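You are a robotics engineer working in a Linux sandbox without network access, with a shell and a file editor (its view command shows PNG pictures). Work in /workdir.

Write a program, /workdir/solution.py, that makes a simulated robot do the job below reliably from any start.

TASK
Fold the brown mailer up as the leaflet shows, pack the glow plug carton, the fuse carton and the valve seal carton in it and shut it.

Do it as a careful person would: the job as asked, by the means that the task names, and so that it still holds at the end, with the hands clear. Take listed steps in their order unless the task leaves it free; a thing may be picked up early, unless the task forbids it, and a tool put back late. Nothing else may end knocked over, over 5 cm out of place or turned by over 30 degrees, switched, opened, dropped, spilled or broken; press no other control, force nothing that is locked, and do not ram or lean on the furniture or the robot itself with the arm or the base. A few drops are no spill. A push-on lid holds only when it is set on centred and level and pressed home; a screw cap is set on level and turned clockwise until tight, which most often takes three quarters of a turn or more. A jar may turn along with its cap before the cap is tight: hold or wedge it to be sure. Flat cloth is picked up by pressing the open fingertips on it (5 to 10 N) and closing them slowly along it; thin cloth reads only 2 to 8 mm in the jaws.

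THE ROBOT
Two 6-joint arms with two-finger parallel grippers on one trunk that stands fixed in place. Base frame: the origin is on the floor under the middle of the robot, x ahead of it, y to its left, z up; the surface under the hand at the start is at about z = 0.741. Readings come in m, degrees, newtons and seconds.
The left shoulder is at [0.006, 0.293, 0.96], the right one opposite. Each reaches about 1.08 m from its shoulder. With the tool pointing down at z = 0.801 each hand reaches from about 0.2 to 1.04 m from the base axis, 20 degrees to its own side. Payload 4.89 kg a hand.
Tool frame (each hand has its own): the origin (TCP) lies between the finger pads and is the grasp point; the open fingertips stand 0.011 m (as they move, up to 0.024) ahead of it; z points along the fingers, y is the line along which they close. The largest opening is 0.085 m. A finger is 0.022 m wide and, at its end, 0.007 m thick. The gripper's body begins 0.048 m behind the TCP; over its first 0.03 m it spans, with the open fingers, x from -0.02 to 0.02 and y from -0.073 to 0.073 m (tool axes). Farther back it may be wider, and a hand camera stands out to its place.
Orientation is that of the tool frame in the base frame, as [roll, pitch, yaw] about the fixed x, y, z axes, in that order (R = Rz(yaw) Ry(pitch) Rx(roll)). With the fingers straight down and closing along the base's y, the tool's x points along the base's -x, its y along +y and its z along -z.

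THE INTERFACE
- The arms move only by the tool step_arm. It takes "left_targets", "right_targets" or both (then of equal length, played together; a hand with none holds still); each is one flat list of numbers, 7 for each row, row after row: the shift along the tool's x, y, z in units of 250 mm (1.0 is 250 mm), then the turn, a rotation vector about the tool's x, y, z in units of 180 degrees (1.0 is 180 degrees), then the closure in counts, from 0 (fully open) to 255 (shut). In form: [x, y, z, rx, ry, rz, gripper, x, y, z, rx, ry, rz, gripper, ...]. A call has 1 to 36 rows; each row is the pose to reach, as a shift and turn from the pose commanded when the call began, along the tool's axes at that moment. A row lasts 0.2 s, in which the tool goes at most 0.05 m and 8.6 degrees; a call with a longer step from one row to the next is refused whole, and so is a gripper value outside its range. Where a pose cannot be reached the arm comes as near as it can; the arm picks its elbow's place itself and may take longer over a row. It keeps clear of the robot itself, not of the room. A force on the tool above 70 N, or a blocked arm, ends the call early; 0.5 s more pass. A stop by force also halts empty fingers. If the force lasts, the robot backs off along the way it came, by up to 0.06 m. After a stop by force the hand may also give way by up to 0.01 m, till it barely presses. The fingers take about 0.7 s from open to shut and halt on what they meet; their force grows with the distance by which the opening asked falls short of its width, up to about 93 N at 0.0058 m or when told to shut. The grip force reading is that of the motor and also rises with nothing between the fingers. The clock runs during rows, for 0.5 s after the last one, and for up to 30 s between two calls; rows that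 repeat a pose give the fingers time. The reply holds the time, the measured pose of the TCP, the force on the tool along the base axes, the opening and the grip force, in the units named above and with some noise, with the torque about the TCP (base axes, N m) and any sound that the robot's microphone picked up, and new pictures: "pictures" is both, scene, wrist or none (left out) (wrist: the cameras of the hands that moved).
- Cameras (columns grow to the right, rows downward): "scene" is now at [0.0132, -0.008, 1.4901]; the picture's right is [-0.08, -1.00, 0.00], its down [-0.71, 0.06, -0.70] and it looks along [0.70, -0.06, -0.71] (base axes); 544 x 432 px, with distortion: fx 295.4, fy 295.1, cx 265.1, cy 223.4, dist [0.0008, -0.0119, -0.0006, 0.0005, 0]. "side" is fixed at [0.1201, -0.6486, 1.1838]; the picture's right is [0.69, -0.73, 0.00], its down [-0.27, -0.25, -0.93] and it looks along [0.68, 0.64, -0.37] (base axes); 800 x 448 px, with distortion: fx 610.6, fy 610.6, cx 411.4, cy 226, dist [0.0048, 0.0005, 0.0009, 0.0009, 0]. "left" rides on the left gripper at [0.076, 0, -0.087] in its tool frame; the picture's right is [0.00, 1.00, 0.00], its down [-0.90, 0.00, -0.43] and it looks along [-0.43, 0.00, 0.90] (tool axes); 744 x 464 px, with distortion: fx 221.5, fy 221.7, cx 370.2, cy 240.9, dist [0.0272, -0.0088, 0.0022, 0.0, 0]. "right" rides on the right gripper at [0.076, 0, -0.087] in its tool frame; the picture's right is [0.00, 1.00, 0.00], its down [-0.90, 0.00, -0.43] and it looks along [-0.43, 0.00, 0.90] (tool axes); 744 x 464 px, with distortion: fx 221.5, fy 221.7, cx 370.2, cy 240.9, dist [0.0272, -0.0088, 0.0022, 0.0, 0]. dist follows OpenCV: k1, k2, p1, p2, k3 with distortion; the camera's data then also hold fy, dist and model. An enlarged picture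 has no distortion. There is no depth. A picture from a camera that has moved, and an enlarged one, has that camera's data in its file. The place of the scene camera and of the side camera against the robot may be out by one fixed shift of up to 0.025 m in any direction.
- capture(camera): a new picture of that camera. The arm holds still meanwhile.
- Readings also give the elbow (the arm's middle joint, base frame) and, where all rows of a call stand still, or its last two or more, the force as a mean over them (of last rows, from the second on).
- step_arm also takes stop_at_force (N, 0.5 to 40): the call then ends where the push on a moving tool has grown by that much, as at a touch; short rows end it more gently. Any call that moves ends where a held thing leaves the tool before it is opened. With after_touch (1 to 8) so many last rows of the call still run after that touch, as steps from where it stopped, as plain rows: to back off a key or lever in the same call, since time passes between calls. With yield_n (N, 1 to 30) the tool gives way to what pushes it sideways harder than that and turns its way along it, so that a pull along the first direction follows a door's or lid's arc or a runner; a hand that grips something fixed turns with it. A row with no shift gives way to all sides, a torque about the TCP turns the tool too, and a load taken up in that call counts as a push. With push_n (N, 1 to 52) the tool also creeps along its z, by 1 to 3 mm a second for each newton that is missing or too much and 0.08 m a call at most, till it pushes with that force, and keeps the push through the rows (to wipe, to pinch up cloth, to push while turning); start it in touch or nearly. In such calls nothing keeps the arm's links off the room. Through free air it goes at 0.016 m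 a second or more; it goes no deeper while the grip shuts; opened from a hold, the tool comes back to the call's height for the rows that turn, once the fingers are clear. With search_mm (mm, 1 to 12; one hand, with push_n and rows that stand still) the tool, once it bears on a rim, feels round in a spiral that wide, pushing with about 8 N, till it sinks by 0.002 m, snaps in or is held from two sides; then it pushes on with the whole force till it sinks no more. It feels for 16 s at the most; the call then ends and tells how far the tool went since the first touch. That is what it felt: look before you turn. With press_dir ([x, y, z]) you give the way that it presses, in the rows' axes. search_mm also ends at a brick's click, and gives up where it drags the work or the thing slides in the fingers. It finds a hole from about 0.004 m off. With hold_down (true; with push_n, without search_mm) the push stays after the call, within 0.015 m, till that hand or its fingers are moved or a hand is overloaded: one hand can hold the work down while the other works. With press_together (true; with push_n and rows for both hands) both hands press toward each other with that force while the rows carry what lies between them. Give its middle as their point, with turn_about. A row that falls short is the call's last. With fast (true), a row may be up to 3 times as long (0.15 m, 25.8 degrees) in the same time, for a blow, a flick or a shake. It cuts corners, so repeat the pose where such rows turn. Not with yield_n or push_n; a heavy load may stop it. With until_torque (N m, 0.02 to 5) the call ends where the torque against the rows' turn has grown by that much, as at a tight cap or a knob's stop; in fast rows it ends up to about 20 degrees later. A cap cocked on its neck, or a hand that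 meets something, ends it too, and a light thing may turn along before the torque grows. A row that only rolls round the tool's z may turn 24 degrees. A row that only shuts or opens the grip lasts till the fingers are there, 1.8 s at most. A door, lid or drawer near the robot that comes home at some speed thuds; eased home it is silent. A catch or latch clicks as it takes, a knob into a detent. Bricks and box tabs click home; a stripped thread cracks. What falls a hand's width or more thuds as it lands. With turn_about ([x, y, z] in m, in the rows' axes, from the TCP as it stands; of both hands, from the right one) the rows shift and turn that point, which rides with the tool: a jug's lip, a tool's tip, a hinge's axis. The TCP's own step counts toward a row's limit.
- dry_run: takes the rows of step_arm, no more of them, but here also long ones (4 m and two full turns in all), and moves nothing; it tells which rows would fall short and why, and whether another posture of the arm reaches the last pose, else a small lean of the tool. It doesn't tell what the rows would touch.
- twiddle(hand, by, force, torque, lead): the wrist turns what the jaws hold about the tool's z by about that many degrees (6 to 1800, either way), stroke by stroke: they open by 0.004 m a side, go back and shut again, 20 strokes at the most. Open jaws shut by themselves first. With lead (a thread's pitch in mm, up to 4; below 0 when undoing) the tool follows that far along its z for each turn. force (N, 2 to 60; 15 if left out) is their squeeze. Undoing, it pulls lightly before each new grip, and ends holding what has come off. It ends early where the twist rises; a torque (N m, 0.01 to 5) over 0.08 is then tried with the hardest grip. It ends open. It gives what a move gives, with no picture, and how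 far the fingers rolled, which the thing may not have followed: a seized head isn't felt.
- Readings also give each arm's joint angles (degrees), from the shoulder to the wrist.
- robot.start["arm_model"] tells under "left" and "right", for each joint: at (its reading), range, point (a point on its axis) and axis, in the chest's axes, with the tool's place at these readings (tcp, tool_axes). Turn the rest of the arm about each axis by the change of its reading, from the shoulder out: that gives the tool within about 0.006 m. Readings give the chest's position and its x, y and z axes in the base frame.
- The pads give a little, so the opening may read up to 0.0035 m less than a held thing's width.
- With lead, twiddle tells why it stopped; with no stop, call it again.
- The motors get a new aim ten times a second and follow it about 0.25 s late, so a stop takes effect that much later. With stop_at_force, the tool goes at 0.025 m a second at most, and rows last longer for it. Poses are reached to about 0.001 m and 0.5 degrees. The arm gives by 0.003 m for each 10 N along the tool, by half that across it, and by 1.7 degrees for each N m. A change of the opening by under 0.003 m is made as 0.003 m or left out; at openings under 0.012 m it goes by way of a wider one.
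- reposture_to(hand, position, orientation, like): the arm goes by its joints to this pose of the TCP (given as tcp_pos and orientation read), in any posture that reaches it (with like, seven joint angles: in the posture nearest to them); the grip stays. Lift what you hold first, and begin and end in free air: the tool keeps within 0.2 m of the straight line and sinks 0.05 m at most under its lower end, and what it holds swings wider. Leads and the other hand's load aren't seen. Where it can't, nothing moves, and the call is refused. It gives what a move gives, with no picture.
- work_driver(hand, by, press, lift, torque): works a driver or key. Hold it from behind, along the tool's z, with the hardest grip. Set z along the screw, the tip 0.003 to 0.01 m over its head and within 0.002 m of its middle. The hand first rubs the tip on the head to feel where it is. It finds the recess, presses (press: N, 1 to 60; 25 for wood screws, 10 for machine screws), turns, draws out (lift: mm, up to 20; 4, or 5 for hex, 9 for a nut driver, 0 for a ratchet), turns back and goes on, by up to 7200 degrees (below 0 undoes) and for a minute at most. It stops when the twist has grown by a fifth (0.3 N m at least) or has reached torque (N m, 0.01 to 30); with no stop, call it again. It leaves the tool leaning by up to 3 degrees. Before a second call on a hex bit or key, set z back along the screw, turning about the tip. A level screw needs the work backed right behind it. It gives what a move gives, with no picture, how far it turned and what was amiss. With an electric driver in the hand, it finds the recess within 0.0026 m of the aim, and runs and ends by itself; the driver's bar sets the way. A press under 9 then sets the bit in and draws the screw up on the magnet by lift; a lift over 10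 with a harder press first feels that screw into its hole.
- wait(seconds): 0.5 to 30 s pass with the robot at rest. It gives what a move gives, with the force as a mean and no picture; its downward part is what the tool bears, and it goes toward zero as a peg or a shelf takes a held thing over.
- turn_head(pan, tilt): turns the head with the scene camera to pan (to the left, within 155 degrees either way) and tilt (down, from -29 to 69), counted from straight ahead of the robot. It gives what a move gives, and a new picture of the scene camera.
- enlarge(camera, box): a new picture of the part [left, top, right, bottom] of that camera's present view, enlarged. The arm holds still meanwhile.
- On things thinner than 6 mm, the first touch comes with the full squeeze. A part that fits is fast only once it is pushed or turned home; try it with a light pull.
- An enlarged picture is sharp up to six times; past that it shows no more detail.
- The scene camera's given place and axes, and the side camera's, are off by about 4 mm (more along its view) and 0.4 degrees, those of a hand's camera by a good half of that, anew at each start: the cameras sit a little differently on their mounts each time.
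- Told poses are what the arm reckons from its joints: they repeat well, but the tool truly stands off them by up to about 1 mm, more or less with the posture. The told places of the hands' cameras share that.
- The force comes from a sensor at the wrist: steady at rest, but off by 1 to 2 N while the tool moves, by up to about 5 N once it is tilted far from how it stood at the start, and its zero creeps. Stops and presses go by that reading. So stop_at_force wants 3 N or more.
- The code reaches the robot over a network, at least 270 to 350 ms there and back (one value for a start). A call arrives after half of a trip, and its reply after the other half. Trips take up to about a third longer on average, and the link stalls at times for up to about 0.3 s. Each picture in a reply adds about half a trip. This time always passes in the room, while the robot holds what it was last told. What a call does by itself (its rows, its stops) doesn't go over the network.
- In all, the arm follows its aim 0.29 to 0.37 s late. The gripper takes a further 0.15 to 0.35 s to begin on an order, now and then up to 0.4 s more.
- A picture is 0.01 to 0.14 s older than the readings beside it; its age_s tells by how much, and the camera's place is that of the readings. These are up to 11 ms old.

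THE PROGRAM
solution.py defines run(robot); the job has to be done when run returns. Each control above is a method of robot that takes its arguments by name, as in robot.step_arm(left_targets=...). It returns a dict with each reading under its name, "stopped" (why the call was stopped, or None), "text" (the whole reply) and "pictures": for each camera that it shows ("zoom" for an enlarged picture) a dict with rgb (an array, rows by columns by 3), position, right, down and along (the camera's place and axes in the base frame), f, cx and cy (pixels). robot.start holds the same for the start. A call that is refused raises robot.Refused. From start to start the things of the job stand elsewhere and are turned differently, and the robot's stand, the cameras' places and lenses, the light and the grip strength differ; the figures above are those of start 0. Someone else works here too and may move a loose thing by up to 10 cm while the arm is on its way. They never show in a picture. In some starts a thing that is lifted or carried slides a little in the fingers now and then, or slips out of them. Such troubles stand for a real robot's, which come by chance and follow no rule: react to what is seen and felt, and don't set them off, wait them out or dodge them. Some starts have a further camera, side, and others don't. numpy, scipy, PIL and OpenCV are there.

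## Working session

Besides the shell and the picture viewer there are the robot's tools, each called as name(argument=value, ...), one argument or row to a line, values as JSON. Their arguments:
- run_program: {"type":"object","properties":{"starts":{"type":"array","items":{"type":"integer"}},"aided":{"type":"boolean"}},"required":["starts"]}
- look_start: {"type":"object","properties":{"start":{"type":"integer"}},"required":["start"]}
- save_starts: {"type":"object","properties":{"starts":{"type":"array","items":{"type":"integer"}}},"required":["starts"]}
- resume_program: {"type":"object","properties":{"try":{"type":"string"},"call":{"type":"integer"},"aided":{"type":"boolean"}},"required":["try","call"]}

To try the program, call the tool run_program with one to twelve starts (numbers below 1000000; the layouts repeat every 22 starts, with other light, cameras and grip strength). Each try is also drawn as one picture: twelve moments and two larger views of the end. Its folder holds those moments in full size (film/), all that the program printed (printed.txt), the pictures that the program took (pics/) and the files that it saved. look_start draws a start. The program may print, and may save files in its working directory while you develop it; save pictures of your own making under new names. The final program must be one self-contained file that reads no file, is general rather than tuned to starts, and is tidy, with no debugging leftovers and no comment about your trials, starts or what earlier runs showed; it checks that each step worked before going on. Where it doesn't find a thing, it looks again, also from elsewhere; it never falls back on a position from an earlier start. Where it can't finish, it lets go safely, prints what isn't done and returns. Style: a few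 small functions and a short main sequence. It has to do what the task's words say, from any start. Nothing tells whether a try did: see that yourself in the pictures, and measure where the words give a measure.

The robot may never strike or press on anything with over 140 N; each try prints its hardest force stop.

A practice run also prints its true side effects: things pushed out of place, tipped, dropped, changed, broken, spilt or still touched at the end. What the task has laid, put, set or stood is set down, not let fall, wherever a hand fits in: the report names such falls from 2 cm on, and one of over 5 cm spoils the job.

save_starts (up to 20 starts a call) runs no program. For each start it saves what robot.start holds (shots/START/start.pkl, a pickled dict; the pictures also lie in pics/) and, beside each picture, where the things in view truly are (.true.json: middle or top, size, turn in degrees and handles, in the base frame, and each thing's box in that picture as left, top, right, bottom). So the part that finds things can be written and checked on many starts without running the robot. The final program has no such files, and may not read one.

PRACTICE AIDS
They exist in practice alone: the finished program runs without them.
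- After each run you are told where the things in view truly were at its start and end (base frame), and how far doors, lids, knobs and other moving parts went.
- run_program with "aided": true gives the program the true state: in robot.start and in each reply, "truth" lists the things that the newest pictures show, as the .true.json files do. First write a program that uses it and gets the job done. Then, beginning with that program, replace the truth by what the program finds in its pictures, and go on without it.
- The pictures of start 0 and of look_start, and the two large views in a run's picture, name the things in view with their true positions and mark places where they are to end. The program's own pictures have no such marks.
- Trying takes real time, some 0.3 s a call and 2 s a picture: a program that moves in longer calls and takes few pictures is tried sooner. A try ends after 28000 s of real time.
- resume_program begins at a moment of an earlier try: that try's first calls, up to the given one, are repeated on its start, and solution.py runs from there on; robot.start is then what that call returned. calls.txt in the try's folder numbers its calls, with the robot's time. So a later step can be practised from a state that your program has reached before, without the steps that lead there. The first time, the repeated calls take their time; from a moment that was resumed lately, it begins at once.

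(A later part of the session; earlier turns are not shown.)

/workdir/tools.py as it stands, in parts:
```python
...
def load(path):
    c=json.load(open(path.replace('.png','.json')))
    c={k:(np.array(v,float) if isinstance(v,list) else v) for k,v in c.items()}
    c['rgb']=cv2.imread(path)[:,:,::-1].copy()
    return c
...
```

```bash
cd /workdir && ls && cat base.py
```

```text
base.py
chk.py
geo.py
last.sh
main.py
mk.sh
model.py
old_base.py
pics
runs
shots
solution.py
start0
steps.py
tmp
tools.py
vis.py
z.sh
import re, numpy as np, cv2
from scipy.spatial.transform import Rotation as Rot
np.set_printoptions(precision=1, suppress=True, linewidth=200)
HANDS=('left','right'); QUIET=[]
def V(*a): return np.array(a,float)
def sd(a): return np.sin(np.radians(a))
def cd(a): return np.cos(np.radians(a))
def turn(axis,deg): return Rot.from_rotvec(np.radians(deg)*V(*axis)).as_matrix()
UP=V(0,0,1)
def aim(lean=0,toward=0,cam=-90):
    return turn((-sd(toward),cd(toward),0),lean)@turn(UP,cam)@np.diag([1.,-1,-1])
def tip_reach(w): return np.sqrt(56.7**2-(w/2-6.4)**2)-32.3
def pose_of(r,h): return V(*r[h+'_tcp_pos'])*1000, Rot.from_euler('xyz',r[h+'_orientation'],degrees=True).as_matrix()
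class Arms:
    def __init__(s,robot):
        s.robot=robot; s.last=robot.start
        s.cmd={h:pose_of(s.last,h)+(float(np.clip(s.last[h+'_gripper_width']*1000,0,85)),) for h in HANDS}
    def rows(s,h,path):
        p0,R0,_=s.cmd[h]
        return [float(x) for p,R,w in path for x in (*(R0.T@(p-p0)/250),*(Rot.from_matrix(R0.T@R).as_rotvec()/np.pi),round(255-3*w))]
    def dense(s,h,way,step):
        p0,R0,w0=s.cmd[h]; out=[]
        for p,R,w in way:
            rv=Rot.from_matrix(R0.T@R).as_rotvec()
            n=int(max(1,np.ceil(np.linalg.norm(p-p0)/step),np.ceil(np.degrees(np.linalg.norm(rv))/8.01)))
            out+=[(p0+(p-p0)*k/n,R0@Rot.from_rotvec(rv*k/n).as_matrix(),w0+(w-w0)*k/n) for k in range(1,n+1)]
            p0,R0,w0=p,R,w
        return out
    def play(s,ways,step=45,pictures='none',**kw):
        paths={h:s.dense(h,w,step) for h,w in ways.items()}
        while any(paths.values()):
            paths={h:s.dense(h,v,48) or [s.cmd[h]] for h,v in paths.items()}
            m=max(map(len,paths.values())); n=min(m,36)
            now={h:(v+[v[-1]]*n)[:n] for h,v in paths.items()}
            r=s.last=s.robot.step_arm(pictures=pictures if m==n else 'none',**{h+'_targets':s.rows(h,v) for h,v in now.items()},**kw)
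            odd=[l[:150] for l in r['text'].split('\n') if not l.startswith(('clock','left_','right_','chest','head','stops so')) and not any(k in l for k in('joints allow','as much as was asked','picture','held thing left'))]
            if odd: print('   !',odd)
            for h,v in now.items(): s.cmd[h]=v[-1]
            if r['stopped']:
                n=int(re.search(r'row (\d+)',r['text']).group(1))-1
                for h,v in now.items(): s.cmd[h]=pose_of(r,h)+(v[n][2],)
                if 'left the tool' not in r['text']:
                    if 'stop_at_force' not in kw: raise RuntimeError(r['stopped'])
                    break
            elif 'push_n' in kw or 'out of reach' in r['text']:
                for h in now: s.cmd[h]=pose_of(r,h)+(s.cmd[h][2],)
            paths={h:v[n:] for h,v in paths.items()}
        return r
    def force(s,h): return V(*s.last[h+'_ft_force'])
HINGES={'fw':(None,(0,-56.5),(-1,0)),'bw':(None,(0,56.5),(1,0)),'l':('bw',(0,125.2),(1,0)),'tf':('l',(0,235.2),(1,0))}
for _s,_n in((1,'r'),(-1,'l')):
    for _k,_p,_u in(('fe','fw',94.9),('be','bw',94.9),('ow',None,98.3),('wt',_n+'ow',167.3),('iw',_n+'wt',174),('lw','l',87.2)):
        HINGES[_n+_k]=(_p,(_s*_u,0),(0,-_s))
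def panel(name,ang):
    if name is None: return np.eye(3),np.zeros(3)
    par,p,a=HINGES[name]; R,t=panel(par,ang); p=V(*p,1.5); Q=turn((*a,0),ang.get(name,0))
    return R@Q,t+R@(p-Q@p)
def behind(name,spot,ang,R,gap=0):
    Q,t=panel(name,ang); n=-Q[:,2]
    return Q@V(*spot,0)+t+n*(11*abs(R[:,0]@n)+6.5*abs(R[:,1]@n)+gap)
class Box:
    def __init__(s,A,o,yaw): s.A=A; s.put(o,yaw); s.ang={}
    def put(s,o,yaw): s.o=V(*o); s.yaw=yaw; s.R=turn(UP,yaw)
    def P(s,p): return s.o+s.R@V(*p)
    def loc(s,p): return s.R.T@(p-s.o)
    def pose(s,tip,R,w=0): return (s.P(V(*tip)-R[:,2]*tip_reach(w)),s.R@R,w)
    def go(s,h,*way,**kw): return s.A.play({h:[s.pose(*x) for x in way]},**kw)
    def tip(s,h):
        p,R,w=s.A.cmd[h]; return s.loc(p+R[:,2]*tip_reach(w)),s.R.T@R,w
    def shift(s,h,d,**kw):
        p,R,w=s.A.cmd[h]; return s.A.play({h:[(p+s.R@V(*d),R,w)]},**kw)
    def log(s,tag='',hs=HANDS):
        r=s.A.last; o=f"{r['clock']:.0f} {tag}"
        for h in hs:
            p,R=pose_of(r,h); w=r[h+'_gripper_width']*1000
            o+=f" | {h[0]} {s.loc(p+R[:,2]*tip_reach(w))} F{s.R.T@s.A.force(h)}"+(f' w{w:.1f}' if w>0.5 else '')
        print(o,angles(s,r))
    def peek(s,tag='',cam='side',hs=HANDS):
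        s.A.last={**s.A.last,**s.A.robot.capture(camera=cam)}; s.log(tag,hs)
def angles(B,r):
    out=[]
    if not r.get('pictures'): return ''
    for t in r.get('truth') or []:
        if 'now' in t: out.append(''.join(w[0] for w in t['name'].split()[2:])+'=%.0f'%t['now'] if abs(t['now'])>0.6 and not (QUIET and ('ear' in t['name'] or 'wall' in t['name'])) else '')
        elif t['name']=='brown mailer': out.append('M%s %.0f t%s'%(B.loc(V(*t['centre'])*1000).round(),t['yaw']-B.yaw,t['tilt']))
    return ' '.join(sorted(o for o in out if o))
def truth_pose(r):
    th={t['name']:t for t in r['truth']}
    m=th['brown mailer']; a=np.radians(m['yaw']); c=V(*m['centre']); ang=[]
    for n,t in th.items():
        if 'outer wall' in n or ('wall top' in n and abs(t['centre'][2]-c[2])<0.01):
            d=V(*t['pivot'])-c; b=np.arctan2(d[1],d[0])+(np.pi if 'left' in n else 0)
            ang.append((b-a+np.pi)%(2*np.pi)-np.pi)
    if ang: a+=np.mean(ang)
    c[2]=m['foot_top_z'][0]
    return c*1000,np.degrees(a)
def truth_angles(r): return {''.join(w[0] for w in t['name'].split()[2:]):t['now'] for t in r['truth'] if 'now' in t}
def zoom(B,cam,P,half):
    c=B.A.robot.start['pictures'].get(cam) if B.A.robot.start.get('pictures') else None
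    if c is None or cam in HANDS: c=B.A.robot.capture(camera=cam)['pictures'][cam]; B.A.robot.start.setdefault('pictures',{})[cam]=c
    d=B.P(P)/1000-c['position']; z=d@c['along']; q=V(c['f']*(d@c['right'])/z+c['cx'],c['f']*(d@c['down'])/z+c['cy'])
    h=half/1000*c['f']/z; H,W=c['rgb'].shape[:2]; hx=h*W/H
    B.A.last={**B.A.last,**B.A.robot.enlarge(camera=cam,box=[int(x) for x in (max(0,q[0]-hx),max(0,q[1]-h),min(W,q[0]+hx),min(H,q[1]+h))])}
```

```bash
cd /workdir && cat vis.py steps.py
```

```text
def project(cam,P):
    d=np.asarray(P,float)/1000-cam['position']; z=np.maximum(d@cam['along'],1e-3)
    x,y=d@cam['right']/z,d@cam['down']/z
    k=cam.get('dist')
    if k is not None:
        r2=np.minimum(x*x+y*y,4.5); s=1+k[0]*r2+k[1]*r2**2+k[4]*r2**3
        x,y=x*s+2*k[2]*x*y+k[3]*(r2+2*x*x), y*s+k[2]*(r2+2*y*y)+2*k[3]*x*y
    return np.clip(np.stack([cam['f']*x+cam['cx'],cam.get('fy',cam['f'])*y+cam['cy']],-1),-9999,9999)
def sample(cam,q):
    q=q.astype(np.float32)
    return cv2.remap(np.log(cam['rgb'].astype(np.float32)+8),q[...,0],q[...,1],cv2.INTER_LINEAR,borderValue=(np.nan,)*3)
def find_edge(cams,z):
    x=np.arange(480,780.); y=np.arange(-400,401,8.); best=(0,)
    for k in np.arange(-0.2,0.2,0.004):
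        P=np.stack(np.broadcast_arrays(x[:,None]+k*y,y,z),-1)
        g=np.concatenate([sample(c,project(c,P)).mean(-1) for c in cams],1)
        step=np.nan_to_num(np.clip(g[4:]-g[:-4],-0.6,0.6)).mean(1); i=step.argmax()
        best=max(best,(step[i],x[i+2],k))
    return best
SIDE={'left':-1,'right':1}
def other(h): return HANDS[h=='left']
def mirror(s,lean,toward,cam=-90): return aim(lean,toward,cam) if s>0 else aim(lean,180-toward,180-cam)
def park(B,*hs):
    B.A.play({h:[B.pose((*B.tip(h)[0][:2],max(B.tip(h)[0][2],170)),*B.tip(h)[1:]),B.pose((SIDE[h]*280,-60,230),aim(),B.tip(h)[2])] for h in hs})
def bear(B,h,n):
    for _ in range(3):
        miss=n-B.A.force(h)[2]
        if abs(miss)<0.2*n: break
        B.shift(h,(0,0,-np.clip(miss*0.3,-4,4)),step=2)
def hold(B,h,uv,R,n=25,w=0,top=150):
    z=3+11*abs(R[2,0])+6.5*abs(R[2,1])
    B.go(h,((*uv,top),R,w),((*uv,z+12),R,w))
    B.go(h,((*uv,z-0.25*n),R,w),step=5); bear(B,h,n)
def wrap(a): return (a+180)%360-180
def drag(B,h,o,yaw,n=10):
    R=aim(0,0,-180-(B.yaw+yaw)/2); hold(B,h,(0,5),R,n,85,top=60)
    tip=B.tip(h); o0,y0=B.o,B.yaw; way=[]
    for k in np.linspace(0,1,int(max(np.linalg.norm(o-o0)/10,abs(yaw-y0)/3))+2)[1:]:
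        B.put(o0+(o-o0)*k,y0+(yaw-y0)*k); way.append(B.pose(*tip))
    B.A.play({h:way}); B.shift(h,(0,0,40))
def back_wall(B,peak=148):
    Rh=aim(50,-90); Rp=aim(58,-22); z=3+11*sd(50); w=60
    B.A.play({'left':[B.pose((-40,-100,120),Rh,w),B.pose((-40,-100,z+10),Rh,w)],'right':[B.pose((190,250,150),Rp),B.pose((185,255,40),Rp)]})
    B.go('left',((-40,-100,z-14),Rh,w),step=4)
    B.go('right',((62,259,32),Rp),step=20)
    B.go('left',((-40,-100,z+20),Rh,w),step=6)
    hold(B,'left',(-40,-35),Rh,30,w,top=40)
    keys=np.array([(15,262,58,-22,-90),(95,262,58,-22,-90),(108,240,40,-10,-60),(120,200,22,10,-30),(126,150,15,20,-15),(130,110,15,20,-15),(peak,110,15,20,-15)])
    def at(t,v,*a): R=aim(*a); return behind('bw',(62,v),dict(bw=t),R),R
    B.go('right',*[at(*[np.interp(t,keys[:,0],k) for k in keys.T]) for t in np.r_[np.linspace(18,105,22),np.linspace(107,peak,22)]]); B.peek('bw')
    B.go('right',at(peak-15,125,15,20,-15),at(115,150,30,0,-50),at(95,170,55,0,-90),at(62,175,60,15,-90),step=15)
    B.shift('right',(130,0,0)); B.peek('rest')
    B.shift('left',(0,0,25)); park(B,'right')
def front_wall(B,peak=148):
    Rp=aim(48,-135,-135); B.go('left',((-50,-147,60),Rp),((-50,-147,20),Rp))
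    hold(B,'right',(45,26),aim(6,-90),30,60); B.go('left',((-50,-147,-32),Rp),((-50,-108,-32),Rp),step=12)
    B.go('left',*[(behind('fw',(-50,-108),dict(fw=t),Rp),Rp) for t in np.linspace(-20,peak,32)]); B.peek('fw')
    B.go('left',*[(behind('fw',(-50,-108),dict(fw=t),Rp),Rp) for t in np.linspace(peak,55,10)[1:]])
    B.shift('left',(-20,-20,30)); park(B,'left'); B.shift('right',(0,0,150))
def ears(B,h):
    s=SIDE[h]; n=h[0]; ph=(0,30,60,90,120,150)
    for ear,v,leans,tow in((n+'be',80,(50,50,48,45,35,25),(25,5,-10,-18,-30,-50)),(n+'fe',-80,(50,48,45,40,25,14),(-25,-10,0,10,25,60))):
        def at(t,gap=0):
            R=mirror(s,np.interp(t,ph,leans),np.interp(t,ph,tow))
            return behind(ear,(s*137,v),{'fw':75,'bw':75,ear:t},R,gap),R
        p,R=at(0,22)
        B.go(h,(p+V(s*45,0,130),R),(p+V(s*45,0,10),R)); B.go(h,(p,R),step=20)
        B.go(h,*[at(t) for t in np.linspace(0,158,26)],step=8); B.peek(ear,hs=[])
        B.go(h,*[at(t) for t in np.linspace(158,60,9)]); B.shift(h,(s*45,0,80))
def side_flap(B,h):
    s=SIDE[h]; n=h[0]; R=mirror(s,55,-50,-70)
    at=lambda t,v=-38:(behind(n+'ow',(s*152,v),{n+'ow':t},R),R)
    p=V(s*150,-38,-38)
    B.go(h,(p+V(s*30,-45,140),R),(p+V(s*30,-45,0),R)); B.go(h,(p,R),step=12)
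    B.go(h,*[at(t) for t in np.linspace(-20,88,24)]); B.peek(n+'ow',hs=[])
    B.go(h,*[at(t) for t in np.linspace(88,30,9)]); B.shift(h,(s*35,-45,20))
def slide(B,h,dv):
    bear(B,h,8); B.shift(h,(0,dv,0),step=8); B.put(B.P((0,dv,0)),B.yaw); bear(B,h,25)
def resume(robot,yaw=None):
    robot.start={**robot.start,**robot.wait(seconds=0.5),**robot.capture(camera='side')}
    A=Arms(robot); B=Box(A,*truth_pose(robot.start)); B.ang=truth_angles(robot.start); return A,B
def sync(A):
    for h in HANDS: A.cmd[h]=pose_of(A.last,h)+(A.cmd[h][2],)
def retruth(B,tag=''):
    B.peek(tag,hs=[]); o,y=truth_pose(B.A.last); o[2]=B.o[2]; B.put(o,y); B.ang.update(truth_angles(B.A.last))
def ear_grip(h,k,lift=0): s=SIDE[h]; return (s*(101-7*k),0,67-11*k+lift),aim(0,0,90-90*s),85-64*k
def draw_up(B,h):
    B.go(h,ear_grip(h,0,100),ear_grip(h,0,18)); B.go(h,ear_grip(h,0),step=4); B.log('on ears',hs=[h])
    B.go(h,*[ear_grip(h,t) for t in np.linspace(0,0.6,8)[1:]]); B.peek('drawn',hs=[h])
def draw_home(B,h):
    B.go(h,*[ear_grip(h,t) for t in np.linspace(0.6,1,6)[1:]]); B.peek('drawn'); bear(B,h,25); B.peek('drawn')
def roll(B,h,v=15):
    s=SIDE[h]; n=h[0]; R=aim(28,-90); w=62
    def edge(t): return (s*(98.3+143.7*cd(t)+1.5+w/2+12.5),v,1.5+143.7*sd(t)-18),R,w
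    p=V(*edge(36)[0])
    B.go(h,(p+V(s*15,0,110),R,w),(p+V(s*15,0,-5),R,w))
    B.go(h,*[edge(t) for t in np.linspace(38,88,14)]); B.peek('upright',hs=[h])
    def over(t): return (s*(98.3-54*sd(t)+1.5*cd(t)+w/2+6.5),v,75.5+54*cd(t)+1.5*sd(t)),R,w
    B.go(h,*[over(t) for t in np.linspace(0,90,19)[1:]]); B.peek('over',hs=[h])
    def inside(t):
        r=np.interp(t,(0,60,85),(42,56,50))
        ui=91.6-r*cd(t)-1.5*sd(t); uo=np.interp(t,(0,15,40),(112,112,101))
        return (s*(ui+uo)/2,v,75.5-r*sd(t)+1.5*cd(t)),R,uo-ui
    for a in((0,60),(60,85)):
        B.go(h,*[inside(t) for t in np.arange(*a,5)+5]); B.peek('in%d'%a[1],hs=[h])
    B.go(h,*[((s*95,v,26),R,9)]*4); B.peek('pinch',hs=[h])
def press_home(B,h,v=15):
    s=SIDE[h]; R=aim(28,-90)
    for z in (18,12,8,4,0):
        B.go(h,((s*95,v,z),R,9),step=2); B.peek('press',hs=[h])
        if B.A.force(h)[2]>45: break
    B.go(h,((s*95,v,14),R,9),((s*95,v,14),R,25),((s*80,v,14),R,60),step=5); B.peek('open',hs=[h]); B.shift(h,(0,0,120),step=15); B.peek('rolled',hs=[h])
def grip_wall(B,h):
    s=SIDE[h]; R=aim(8,-90)
    B.go(h,((s*190,-50,150),R,30),((s*95,-50,130),R,30),((s*95,-32,90),R,30)); B.go(h,((s*95,-25,37),R,30),step=15); B.go(h,((s*95,-25,36),R,5)); B.log('gripped',hs=[h])
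def let_go(B,h,w=40,up=130):
    p,R,_=B.A.cmd[h]; B.A.play({h:[(p,R,w)]}); B.shift(h,(0,0,up),step=25)
def carry(B,h,o,yaw):
    tip=B.tip(h); B.put(o,yaw); B.go(h,tip,step=15)
def pack(B,h,c,u,v,cam):
    A=B.A; L,W,H=V(*c['size'])*1000
    C=Box(A,(*V(*c['centre'])[:2]*1000,B.o[2]),(c['yaw']+90)%180-180); off=-10 if cam==-90 else 0; R=aim()
    C.go(h,((0,off,260),R,85),((0,off,40),R,W+25)); C.go(h,((0,off,7),R,W+25),step=10); C.go(h,((0,off,4),R,W-3)); print('grip',W,A.last[h+'_gripper_width'],A.last[h+'_grasp_force'])
    C.shift(h,(0,0,260)); R=aim(0,0,cam)
    B.go(h,((u,v+off-15,260),R,W-3),((u,v+off,90),R,W-3),((u,v+off,40),R,W-3)); B.peek('over',hs=[h])
    B.go(h,((u,v+off,3),R,W-3),step=2,stop_at_force=4); B.log('down',hs=[h])
    let_go(B,h,W+7,100)
def wing(B,h,peak=165):
    s=SIDE[h]; R=mirror(s,55,0,0); r=38
    def at(t,gap=0):
        d=1.5+6.3*sd(t)+3.25*abs(cd(t))+gap; v=56.5-r*sd(t)+d*cd(t)+3.25
        w=np.interp(t,(90,130),(62,58-v)) if t<130 else 58-v
        return V(s*(87.2+r*cd(t)+d*sd(t)),v+w/2,108),R,w
    p,_,w=at(0,22)
    B.go(h,(p+V(s*70,0,150),R,w),(p+V(s*70,0,30),R,w)); B.go(h,(p,R,w),step=20)
    for a in((0,50),(50,100),(100,peak)):
        B.go(h,*[at(t) for t in np.linspace(*a,10)[1:]],step=8); B.peek('wing%d'%a[1],hs=[h])
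def free_wing(B,h):
    s=SIDE[h]; p,R,w=B.tip(h)
    B.go(h,((p[0],33,p[2]),R,60),((s*125,33,p[2]+10),R,60),step=10); B.shift(h,(s*40,0,40)); B.peek('freed',hs=[h])
def straddle(l,a,sf=40,sb=30,u=5):
    ang=dict(bw=90,l=l,tf=a); f,b=[(lambda Q,t:Q@V(u,v,0)+t)(*panel(n,ang)) for n,v in(('tf',235.2+sf),('l',235.2-sb))]
    d=b-f; return (f+b)/2,aim(np.degrees(np.arctan2(d[2],d[1])),-90,180),np.linalg.norm(d)
def tuck(B,h):
    def at(l,a,w=1,out=0):
        Q,t=panel('tf',dict(bw=90,l=l,tf=a)); return Q@V(-48,257+out,1.5)+t,aim(l+a,-90,180),w
    B.go(h,((-200,0,270),aim(0,0,180),50),at(0,0,50,65)); B.go(h,at(0,0,50),step=15); B.go(h,at(0,0)); B.peek('flap',hs=[h])
    B.go(h,*[at(-32*k,112*k) for k in np.linspace(0,1,16)]); B.peek('tuck',hs=[h])
    B.go(h,*[at(-32+47*k,112-54*k) for k in np.linspace(0,1,10)]); B.peek('back',hs=[h])
    B.go(h,at(15,58,40)); B.go(h,at(8,58,40,70),step=15); B.peek('free',hs=[h])
def hold_rim(B,h):
    s=SIDE[h]; R=mirror(s,42,0)
    B.go(h,((s*150,20,110),R),((s*105,20,84),R)); B.go(h,((s*92,20,80),R),((s*92,20,72),R),step=4); bear(B,h,25); B.peek('rim',hs=[h])
def shut(B,h):
    R=aim(0,0,180); B.go(h,((-200,0,260),R,70),((5,52,250),R,70)); B.go(h,((5,50,185),R,70),step=8); B.peek('90',hs=[h])
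    B.go(h,straddle(0,100,sb=16),straddle(0,112,sb=22),step=4); B.peek('114',hs=[h])
    for a in((0,30),(30,45),(45,60)):
        B.go(h,*[straddle(l,112+l/10,sb=22+l/6) for l in np.arange(*a,3)+3]); B.peek('l%d'%a[1])
    B.go(h,straddle(66,100,30),step=4); B.peek('in',hs=[h])
    B.go(h,straddle(70,70,30),straddle(80,35,28),step=4); B.peek('80',hs=[h])
    B.go(h,straddle(90,0,25),step=4); B.peek('90',hs=[h]); B.go(h,straddle(94,0,25),step=4); B.peek('94',hs=[h])
    B.shift(h,(0,0,80),step=10); B.peek('off',hs=[h])
```

```bash
cd /workdir && for r in 016_start11 022 023 025 026; do d=$(ls -d runs/${r}* | head -1); echo "== $d"; sed -n '/^def run/,$p' $d/solution.py; done; cat tools.py; cat z.sh; ls runs
```

```text
== runs/016_start11
def run(robot):
    A=Arms(robot); B=Box(A,*truth_pose(robot.start))
    r=survey(A); _,x0,k=find_edge([r['pictures'][h] for h in HANDS],B.o[2])
    yaw=-90-np.degrees(np.arctan(k)); y=np.clip(B.o[1],-120,80); E=Box(A,(x0+k*y,y,B.o[2]),yaw); goal=E.P((0,62,0)); print(x0,k)
    for i in range(7):
        d=wrap(yaw-B.yaw)
        if abs(d)<1 and np.linalg.norm(goal-B.o)<4: break
        drag(B,'right',goal if abs(d)<60 else E.P((0,150,0)),B.yaw+np.clip(d,-60,60)); retruth(B,'drag%.0f'%d)
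    park(B,'right')
    back_wall(B); retruth(B)
    front_wall(B); retruth(B)
    hold(B,'right',(38,2),aim(15,0,0),8,45); slide(B,'right',20-E.loc(B.o)[1]); retruth(B,'slid')
    ears(B,'left'); side_flap(B,'left'); park(B,'left'); B.shift('right',(0,0,30)); park(B,'right'); retruth(B)
    hold(B,'left',(-38,2),aim(15,180,180),28,45)
    ears(B,'right'); side_flap(B,'right'); park(B,'right'); slide(B,'left',65); B.shift('left',(0,0,30)); park(B,'left'); retruth(B)
    zoom(B,'scene',(0,0,50),200); B.log(hs=[])
== runs/022_start11
def run(robot):
    A,B=resume(robot)
    draw_up(B,'left'); zoom(B,'side',(-90,0,60),90)
    roll(B,'right'); draw_home(B,'left'); zoom(B,'side',(-90,0,60),90); press_home(B,'right'); park(B,'right')
    B.shift('left',(0,0,60)); park(B,'left'); retruth(B)
    zoom(B,'scene',(0,0,50),130)
== runs/023_start11
def run(robot):
    A,B=resume(robot); z=B.o[2]
    grip_wall(B,'right'); carry(B,'right',(590,60,z),-90); retruth(B)
    side_flap(B,'left'); park(B,'left'); carry(B,'right',(700,20,z),-90); retruth(B)
    roll(B,'left'); press_home(B,'left'); let_go(B,'right'); park(B,*HANDS); retruth(B)
    T={t['name']:t for t in robot.capture(camera='scene')['truth']}
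    pack(B,'right',T['fuse carton'],-28,0,-90); R=aim()
    B.go('right',((20,-10,60),R),((20,-10,9),R),((-13,-10,9),R),((-5,-10,9),R),((-5,-10,150),R),step=12); park(B,'right')
    pack(B,'right',T['valve seal carton'],27,0,-90); park(B,'right')
    pack(B,'left',T['glow plug carton'],-5,-18,180); park(B,'left'); retruth(B)
    zoom(B,'scene',(0,0,50),130)
== runs/025_start11
def run(robot):
    A,B=resume(robot)
    grip_wall(B,'right'); carry(B,'right',(700,170,B.o[2]),-90); retruth(B)
    tuck(B,'left'); park(B,'left'); retruth(B)
    wing(B,'left'); free_wing(B,'left'); let_go(B,'right',30,60); park(B,'right'); retruth(B)
    grip_wall(B,'left'); wing(B,'right'); free_wing(B,'right'); hold_rim(B,'right'); let_go(B,'left',30,60); B.shift('left',(-20,-40,30)); park(B,'left')
    zoom(B,'scene',(0,30,120),130); zoom(B,'side',(0,0,100),130)
    shut(B,'left'); B.shift('right',(40,0,50)); park(B,*HANDS); retruth(B); robot.wait(seconds=10); retruth(B)
    zoom(B,'scene',(0,0,50),130)
== runs/026_start11
def run(robot):
    A,B=resume(robot); QUIET.append(1)
    shut(B,'left'); B.shift('right',(40,0,50)); park(B,*HANDS); retruth(B); robot.wait(seconds=20); B.peek(cam='scene',hs=[])
    zoom(B,'scene',(0,0,50),130); zoom(B,'side',(0,0,50),100)
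import numpy as np, cv2, json, pickle, glob
def load(path):
    c=json.load(open(path.replace('.png','.json')))
    c={k:(np.array(v,float) if isinstance(v,list) else v) for k,v in c.items()}
    c['rgb']=cv2.imread(path)[:,:,::-1].copy()
    return c
def project(c,P):
    d=np.asarray(P,float)-c['position']
    z=d@c['along']; z=np.where(z>1e-3,z,np.nan)
    x=d@c['right']/z; y=d@c['down']/z
    k=c.get('dist')
    if k is not None:
        r2=x*x+y*y; s=1+k[0]*r2+k[1]*r2**2+k[4]*r2**3
        x,y=x*s+2*k[2]*x*y+k[3]*(r2+2*x*x), y*s+k[2]*(r2+2*y*y)+2*k[3]*x*y
    return np.stack([c['f']*x+c['cx'],c.get('fy',c['f'])*y+c['cy']],-1)
def rect(c,org,eu,ev,ur,vr,res):
    u=np.arange(ur[0],ur[1],res); v=np.arange(vr[1],vr[0],-res)
    U,V=np.meshgrid(u,v)
    P=np.array(org)+U[...,None]*np.array(eu)+V[...,None]*np.array(ev)
    q=np.nan_to_num(project(c,P),nan=-9).astype(np.float32)
    return cv2.remap(c['rgb'],q[...,0],q[...,1],cv2.INTER_CUBIC)
def grid(im,ur,vr,res,step=0.02):
    im=im.copy()
    for u in np.arange(np.ceil(ur[0]/step)*step,ur[1],step):
        x=int(round((u-ur[0])/res)); 
        for v in np.arange(np.ceil(vr[0]/step)*step,vr[1],step):
            cv2.drawMarker(im,(x,int(round((vr[1]-v)/res))),(0,0,255),cv2.MARKER_CROSS,5)
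        cv2.putText(im,str(int(round(u*1000))),(x-12,12),0,0.4,(255,255,0),1)
    for v in np.arange(np.ceil(vr[0]/step)*step,vr[1],step):
        cv2.putText(im,str(int(round(v*1000))),(0,int(round((vr[1]-v)/res))+4),0,0.4,(255,255,0),1)
    return im
def save(p,im): cv2.imwrite(p,im[:,:,::-1])
# tile the zoom pictures of a run
python - "$@" <<'P'
import sys,glob,cv2,numpy as np
d=sorted(glob.glob('runs/*'+sys.argv[1]+'*'))[-1]; f=sorted(glob.glob(d+'/pics/*'+(sys.argv[2] if len(sys.argv)>2 else 'zoom')+'.png'))
if len(sys.argv)>3: f=eval('f['+sys.argv[3]+']')
ims=[cv2.imread(x) for x in f]; ims=[cv2.resize(i,(int(i.shape[1]*420/i.shape[0]),420)) for i in ims]
W=max(i.shape[1] for i in ims); ims=[cv2.copyMakeBorder(i,0,0,0,W-i.shape[1],0) for i in ims]; n=2 if W>600 or len(ims) in(2,4) else 3; n=min(n,len(ims))
ims+=[ims[0]*0]*(-len(ims)%n)
cv2.imwrite('tmp/a.png',np.vstack([np.hstack(ims[i:i+n]) for i in range(0,len(ims),n)])); print([x[-14:] for x in f])
P
003_start4
004_start4
005_start4
006_start4
007_start4
008_start6
009_start6
010_start6
011_start11
011_start18
011_start6
012_start6
013_start6
014_start6
015_start6
016_start0
016_start11
016_start16
016_start20
017_start11
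018_start11
019_start11
020_start11
021_start11
022_start11
023_start11
024_start11
025_start11
026_start11
```

```bash
cd /workdir && python3 -c "
import json,glob
for S in (0,22,11,33,20,42,15,1005,13,20011,777777):
    fs=glob.glob(f'shots/{S}/**/*scene*.true.json',recursive=True)
    if not fs: print(S,'none'); continue
    j=json.load(open(fs[0]))
    print(S,S%22)
    for t in j['things']:
        if 'now' in t: continue
        print('   ',t['name'],t.get('centre'),t.get('size'),t.get('yaw'),t.get('tilt'))
"
```

```text
0 0
    brown mailer [0.791, -0.131, 0.742] [0.196, 0.113, 0.003] -135.0 0
    glow plug carton [0.711, 0.307, 0.749] [0.112, 0.032, 0.017] 31.0 0
    brown mailer inside None [0.152, 0.086] -135.0 None
    fuse carton [0.719, -0.392, 0.748] [0.07, 0.045, 0.015] -118.0 0
    valve seal carton [0.875, -0.433, 0.749] [0.058, 0.047, 0.016] -66.0 0
22 0
    brown mailer [0.791, -0.131, 0.742] [0.196, 0.113, 0.003] -135.0 0
    glow plug carton [0.711, 0.307, 0.749] [0.112, 0.032, 0.017] 31.0 0
    brown mailer inside None [0.152, 0.086] -135.0 None
    fuse carton [0.719, -0.392, 0.748] [0.07, 0.045, 0.015] -118.0 0
    valve seal carton [0.875, -0.433, 0.749] [0.058, 0.047, 0.016] -66.0 0
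11 11
    brown mailer [0.723, 0.068, 0.749] [0.196, 0.113, 0.003] -90.0 0
    glow plug carton [0.931, 0.284, 0.757] [0.105, 0.03, 0.019] 4.0 0
    brown mailer inside None [0.152, 0.086] -90.0 None
    fuse carton [0.776, -0.338, 0.755] [0.068, 0.044, 0.015] -60.0 0
    valve seal carton [0.628, -0.256, 0.756] [0.067, 0.054, 0.018] -49.0 0
33 11
    brown mailer [0.723, 0.068, 0.749] [0.196, 0.113, 0.003] -90.0 0
    glow plug carton [0.931, 0.284, 0.757] [0.105, 0.03, 0.019] 4.0 0
    brown mailer inside None [0.152, 0.086] -90.0 None
    fuse carton [0.776, -0.338, 0.755] [0.068, 0.044, 0.015] -60.0 0
    valve seal carton [0.628, -0.256, 0.756] [0.067, 0.054, 0.018] -49.0 0
20 20
    brown mailer [0.74, -0.03, 0.737] [0.196, 0.113, 0.003] -93.0 0
    glow plug carton [0.949, 0.365, 0.745] [0.103, 0.029, 0.018] -24.0 0
    brown mailer inside None [0.152, 0.086] -93.0 None
    fuse carton [0.952, -0.38, 0.743] [0.07, 0.045, 0.015] -20.0 0
    valve seal carton [1.042, -0.184, 0.745] [0.06, 0.049, 0.018] 166.0 0
42 20
    brown mailer [0.74, -0.03, 0.737] [0.196, 0.113, 0.003] -93.0 0
    glow plug carton [0.949, 0.365, 0.745] [0.103, 0.029, 0.018] -24.0 0
    brown mailer inside None [0.152, 0.086] -93.0 None
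    fuse carton [0.952, -0.38, 0.743] [0.07, 0.045, 0.015] -20.0 0
    valve seal carton [1.042, -0.184, 0.745] [0.06, 0.049, 0.018] 166.0 0
15 15
    brown mailer [0.763, -0.167, 0.744] [0.196, 0.113, 0.003] -86.0 0
    glow plug carton [0.783, 0.22, 0.752] [0.105, 0.03, 0.018] 109.0 0
    brown mailer inside None [0.152, 0.086] -86.0 None
    fuse carton [0.9, -0.389, 0.751] [0.071, 0.046, 0.016] 21.0 0
    valve seal carton [0.72, -0.479, 0.752] [0.064, 0.052, 0.018] -54.0 0
1005 15
    brown mailer [0.763, -0.167, 0.744] [0.196, 0.113, 0.003] -86.0 0
    glow plug carton [0.783, 0.22, 0.752] [0.105, 0.03, 0.018] 109.0 0
    brown mailer inside None [0.152, 0.086] -86.0 None
    fuse carton [0.9, -0.389, 0.751] [0.071, 0.046, 0.016] 21.0 0
    valve seal carton [0.72, -0.479, 0.752] [0.064, 0.052, 0.018] -54.0 0
13 13
    brown mailer [0.729, 0.082, 0.744] [0.196, 0.113, 0.003] -78.0 0
    glow plug carton [0.885, 0.375, 0.751] [0.111, 0.032, 0.017] -20.0 0
    brown mailer inside None [0.152, 0.086] -78.0 None
    fuse carton [0.663, -0.216, 0.751] [0.068, 0.044, 0.017] 168.0 0
    valve seal carton [0.932, -0.108, 0.751] [0.065, 0.053, 0.016] -174.0 0
20011 13
    brown mailer [0.729, 0.082, 0.744] [0.196, 0.113, 0.003] -78.0 0
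    glow plug carton [0.885, 0.375, 0.751] [0.111, 0.032, 0.017] -20.0 0
    brown mailer inside None [0.152, 0.086] -78.0 None
    fuse carton [0.663, -0.216, 0.751] [0.068, 0.044, 0.017] 168.0 0
    valve seal carton [0.932, -0.108, 0.751] [0.065, 0.053, 0.016] -174.0 0
777777 11
    brown mailer [0.723, 0.068, 0.749] [0.196, 0.113, 0.003] -90.0 0
    glow plug carton [0.931, 0.284, 0.757] [0.105, 0.03, 0.019] 4.0 0
    brown mailer inside None [0.152, 0.086] -90.0 None
    fuse carton [0.776, -0.338, 0.755] [0.068, 0.044, 0.015] -60.0 0
    valve seal carton [0.628, -0.256, 0.756] [0.067, 0.054, 0.018] -49.0 0
```

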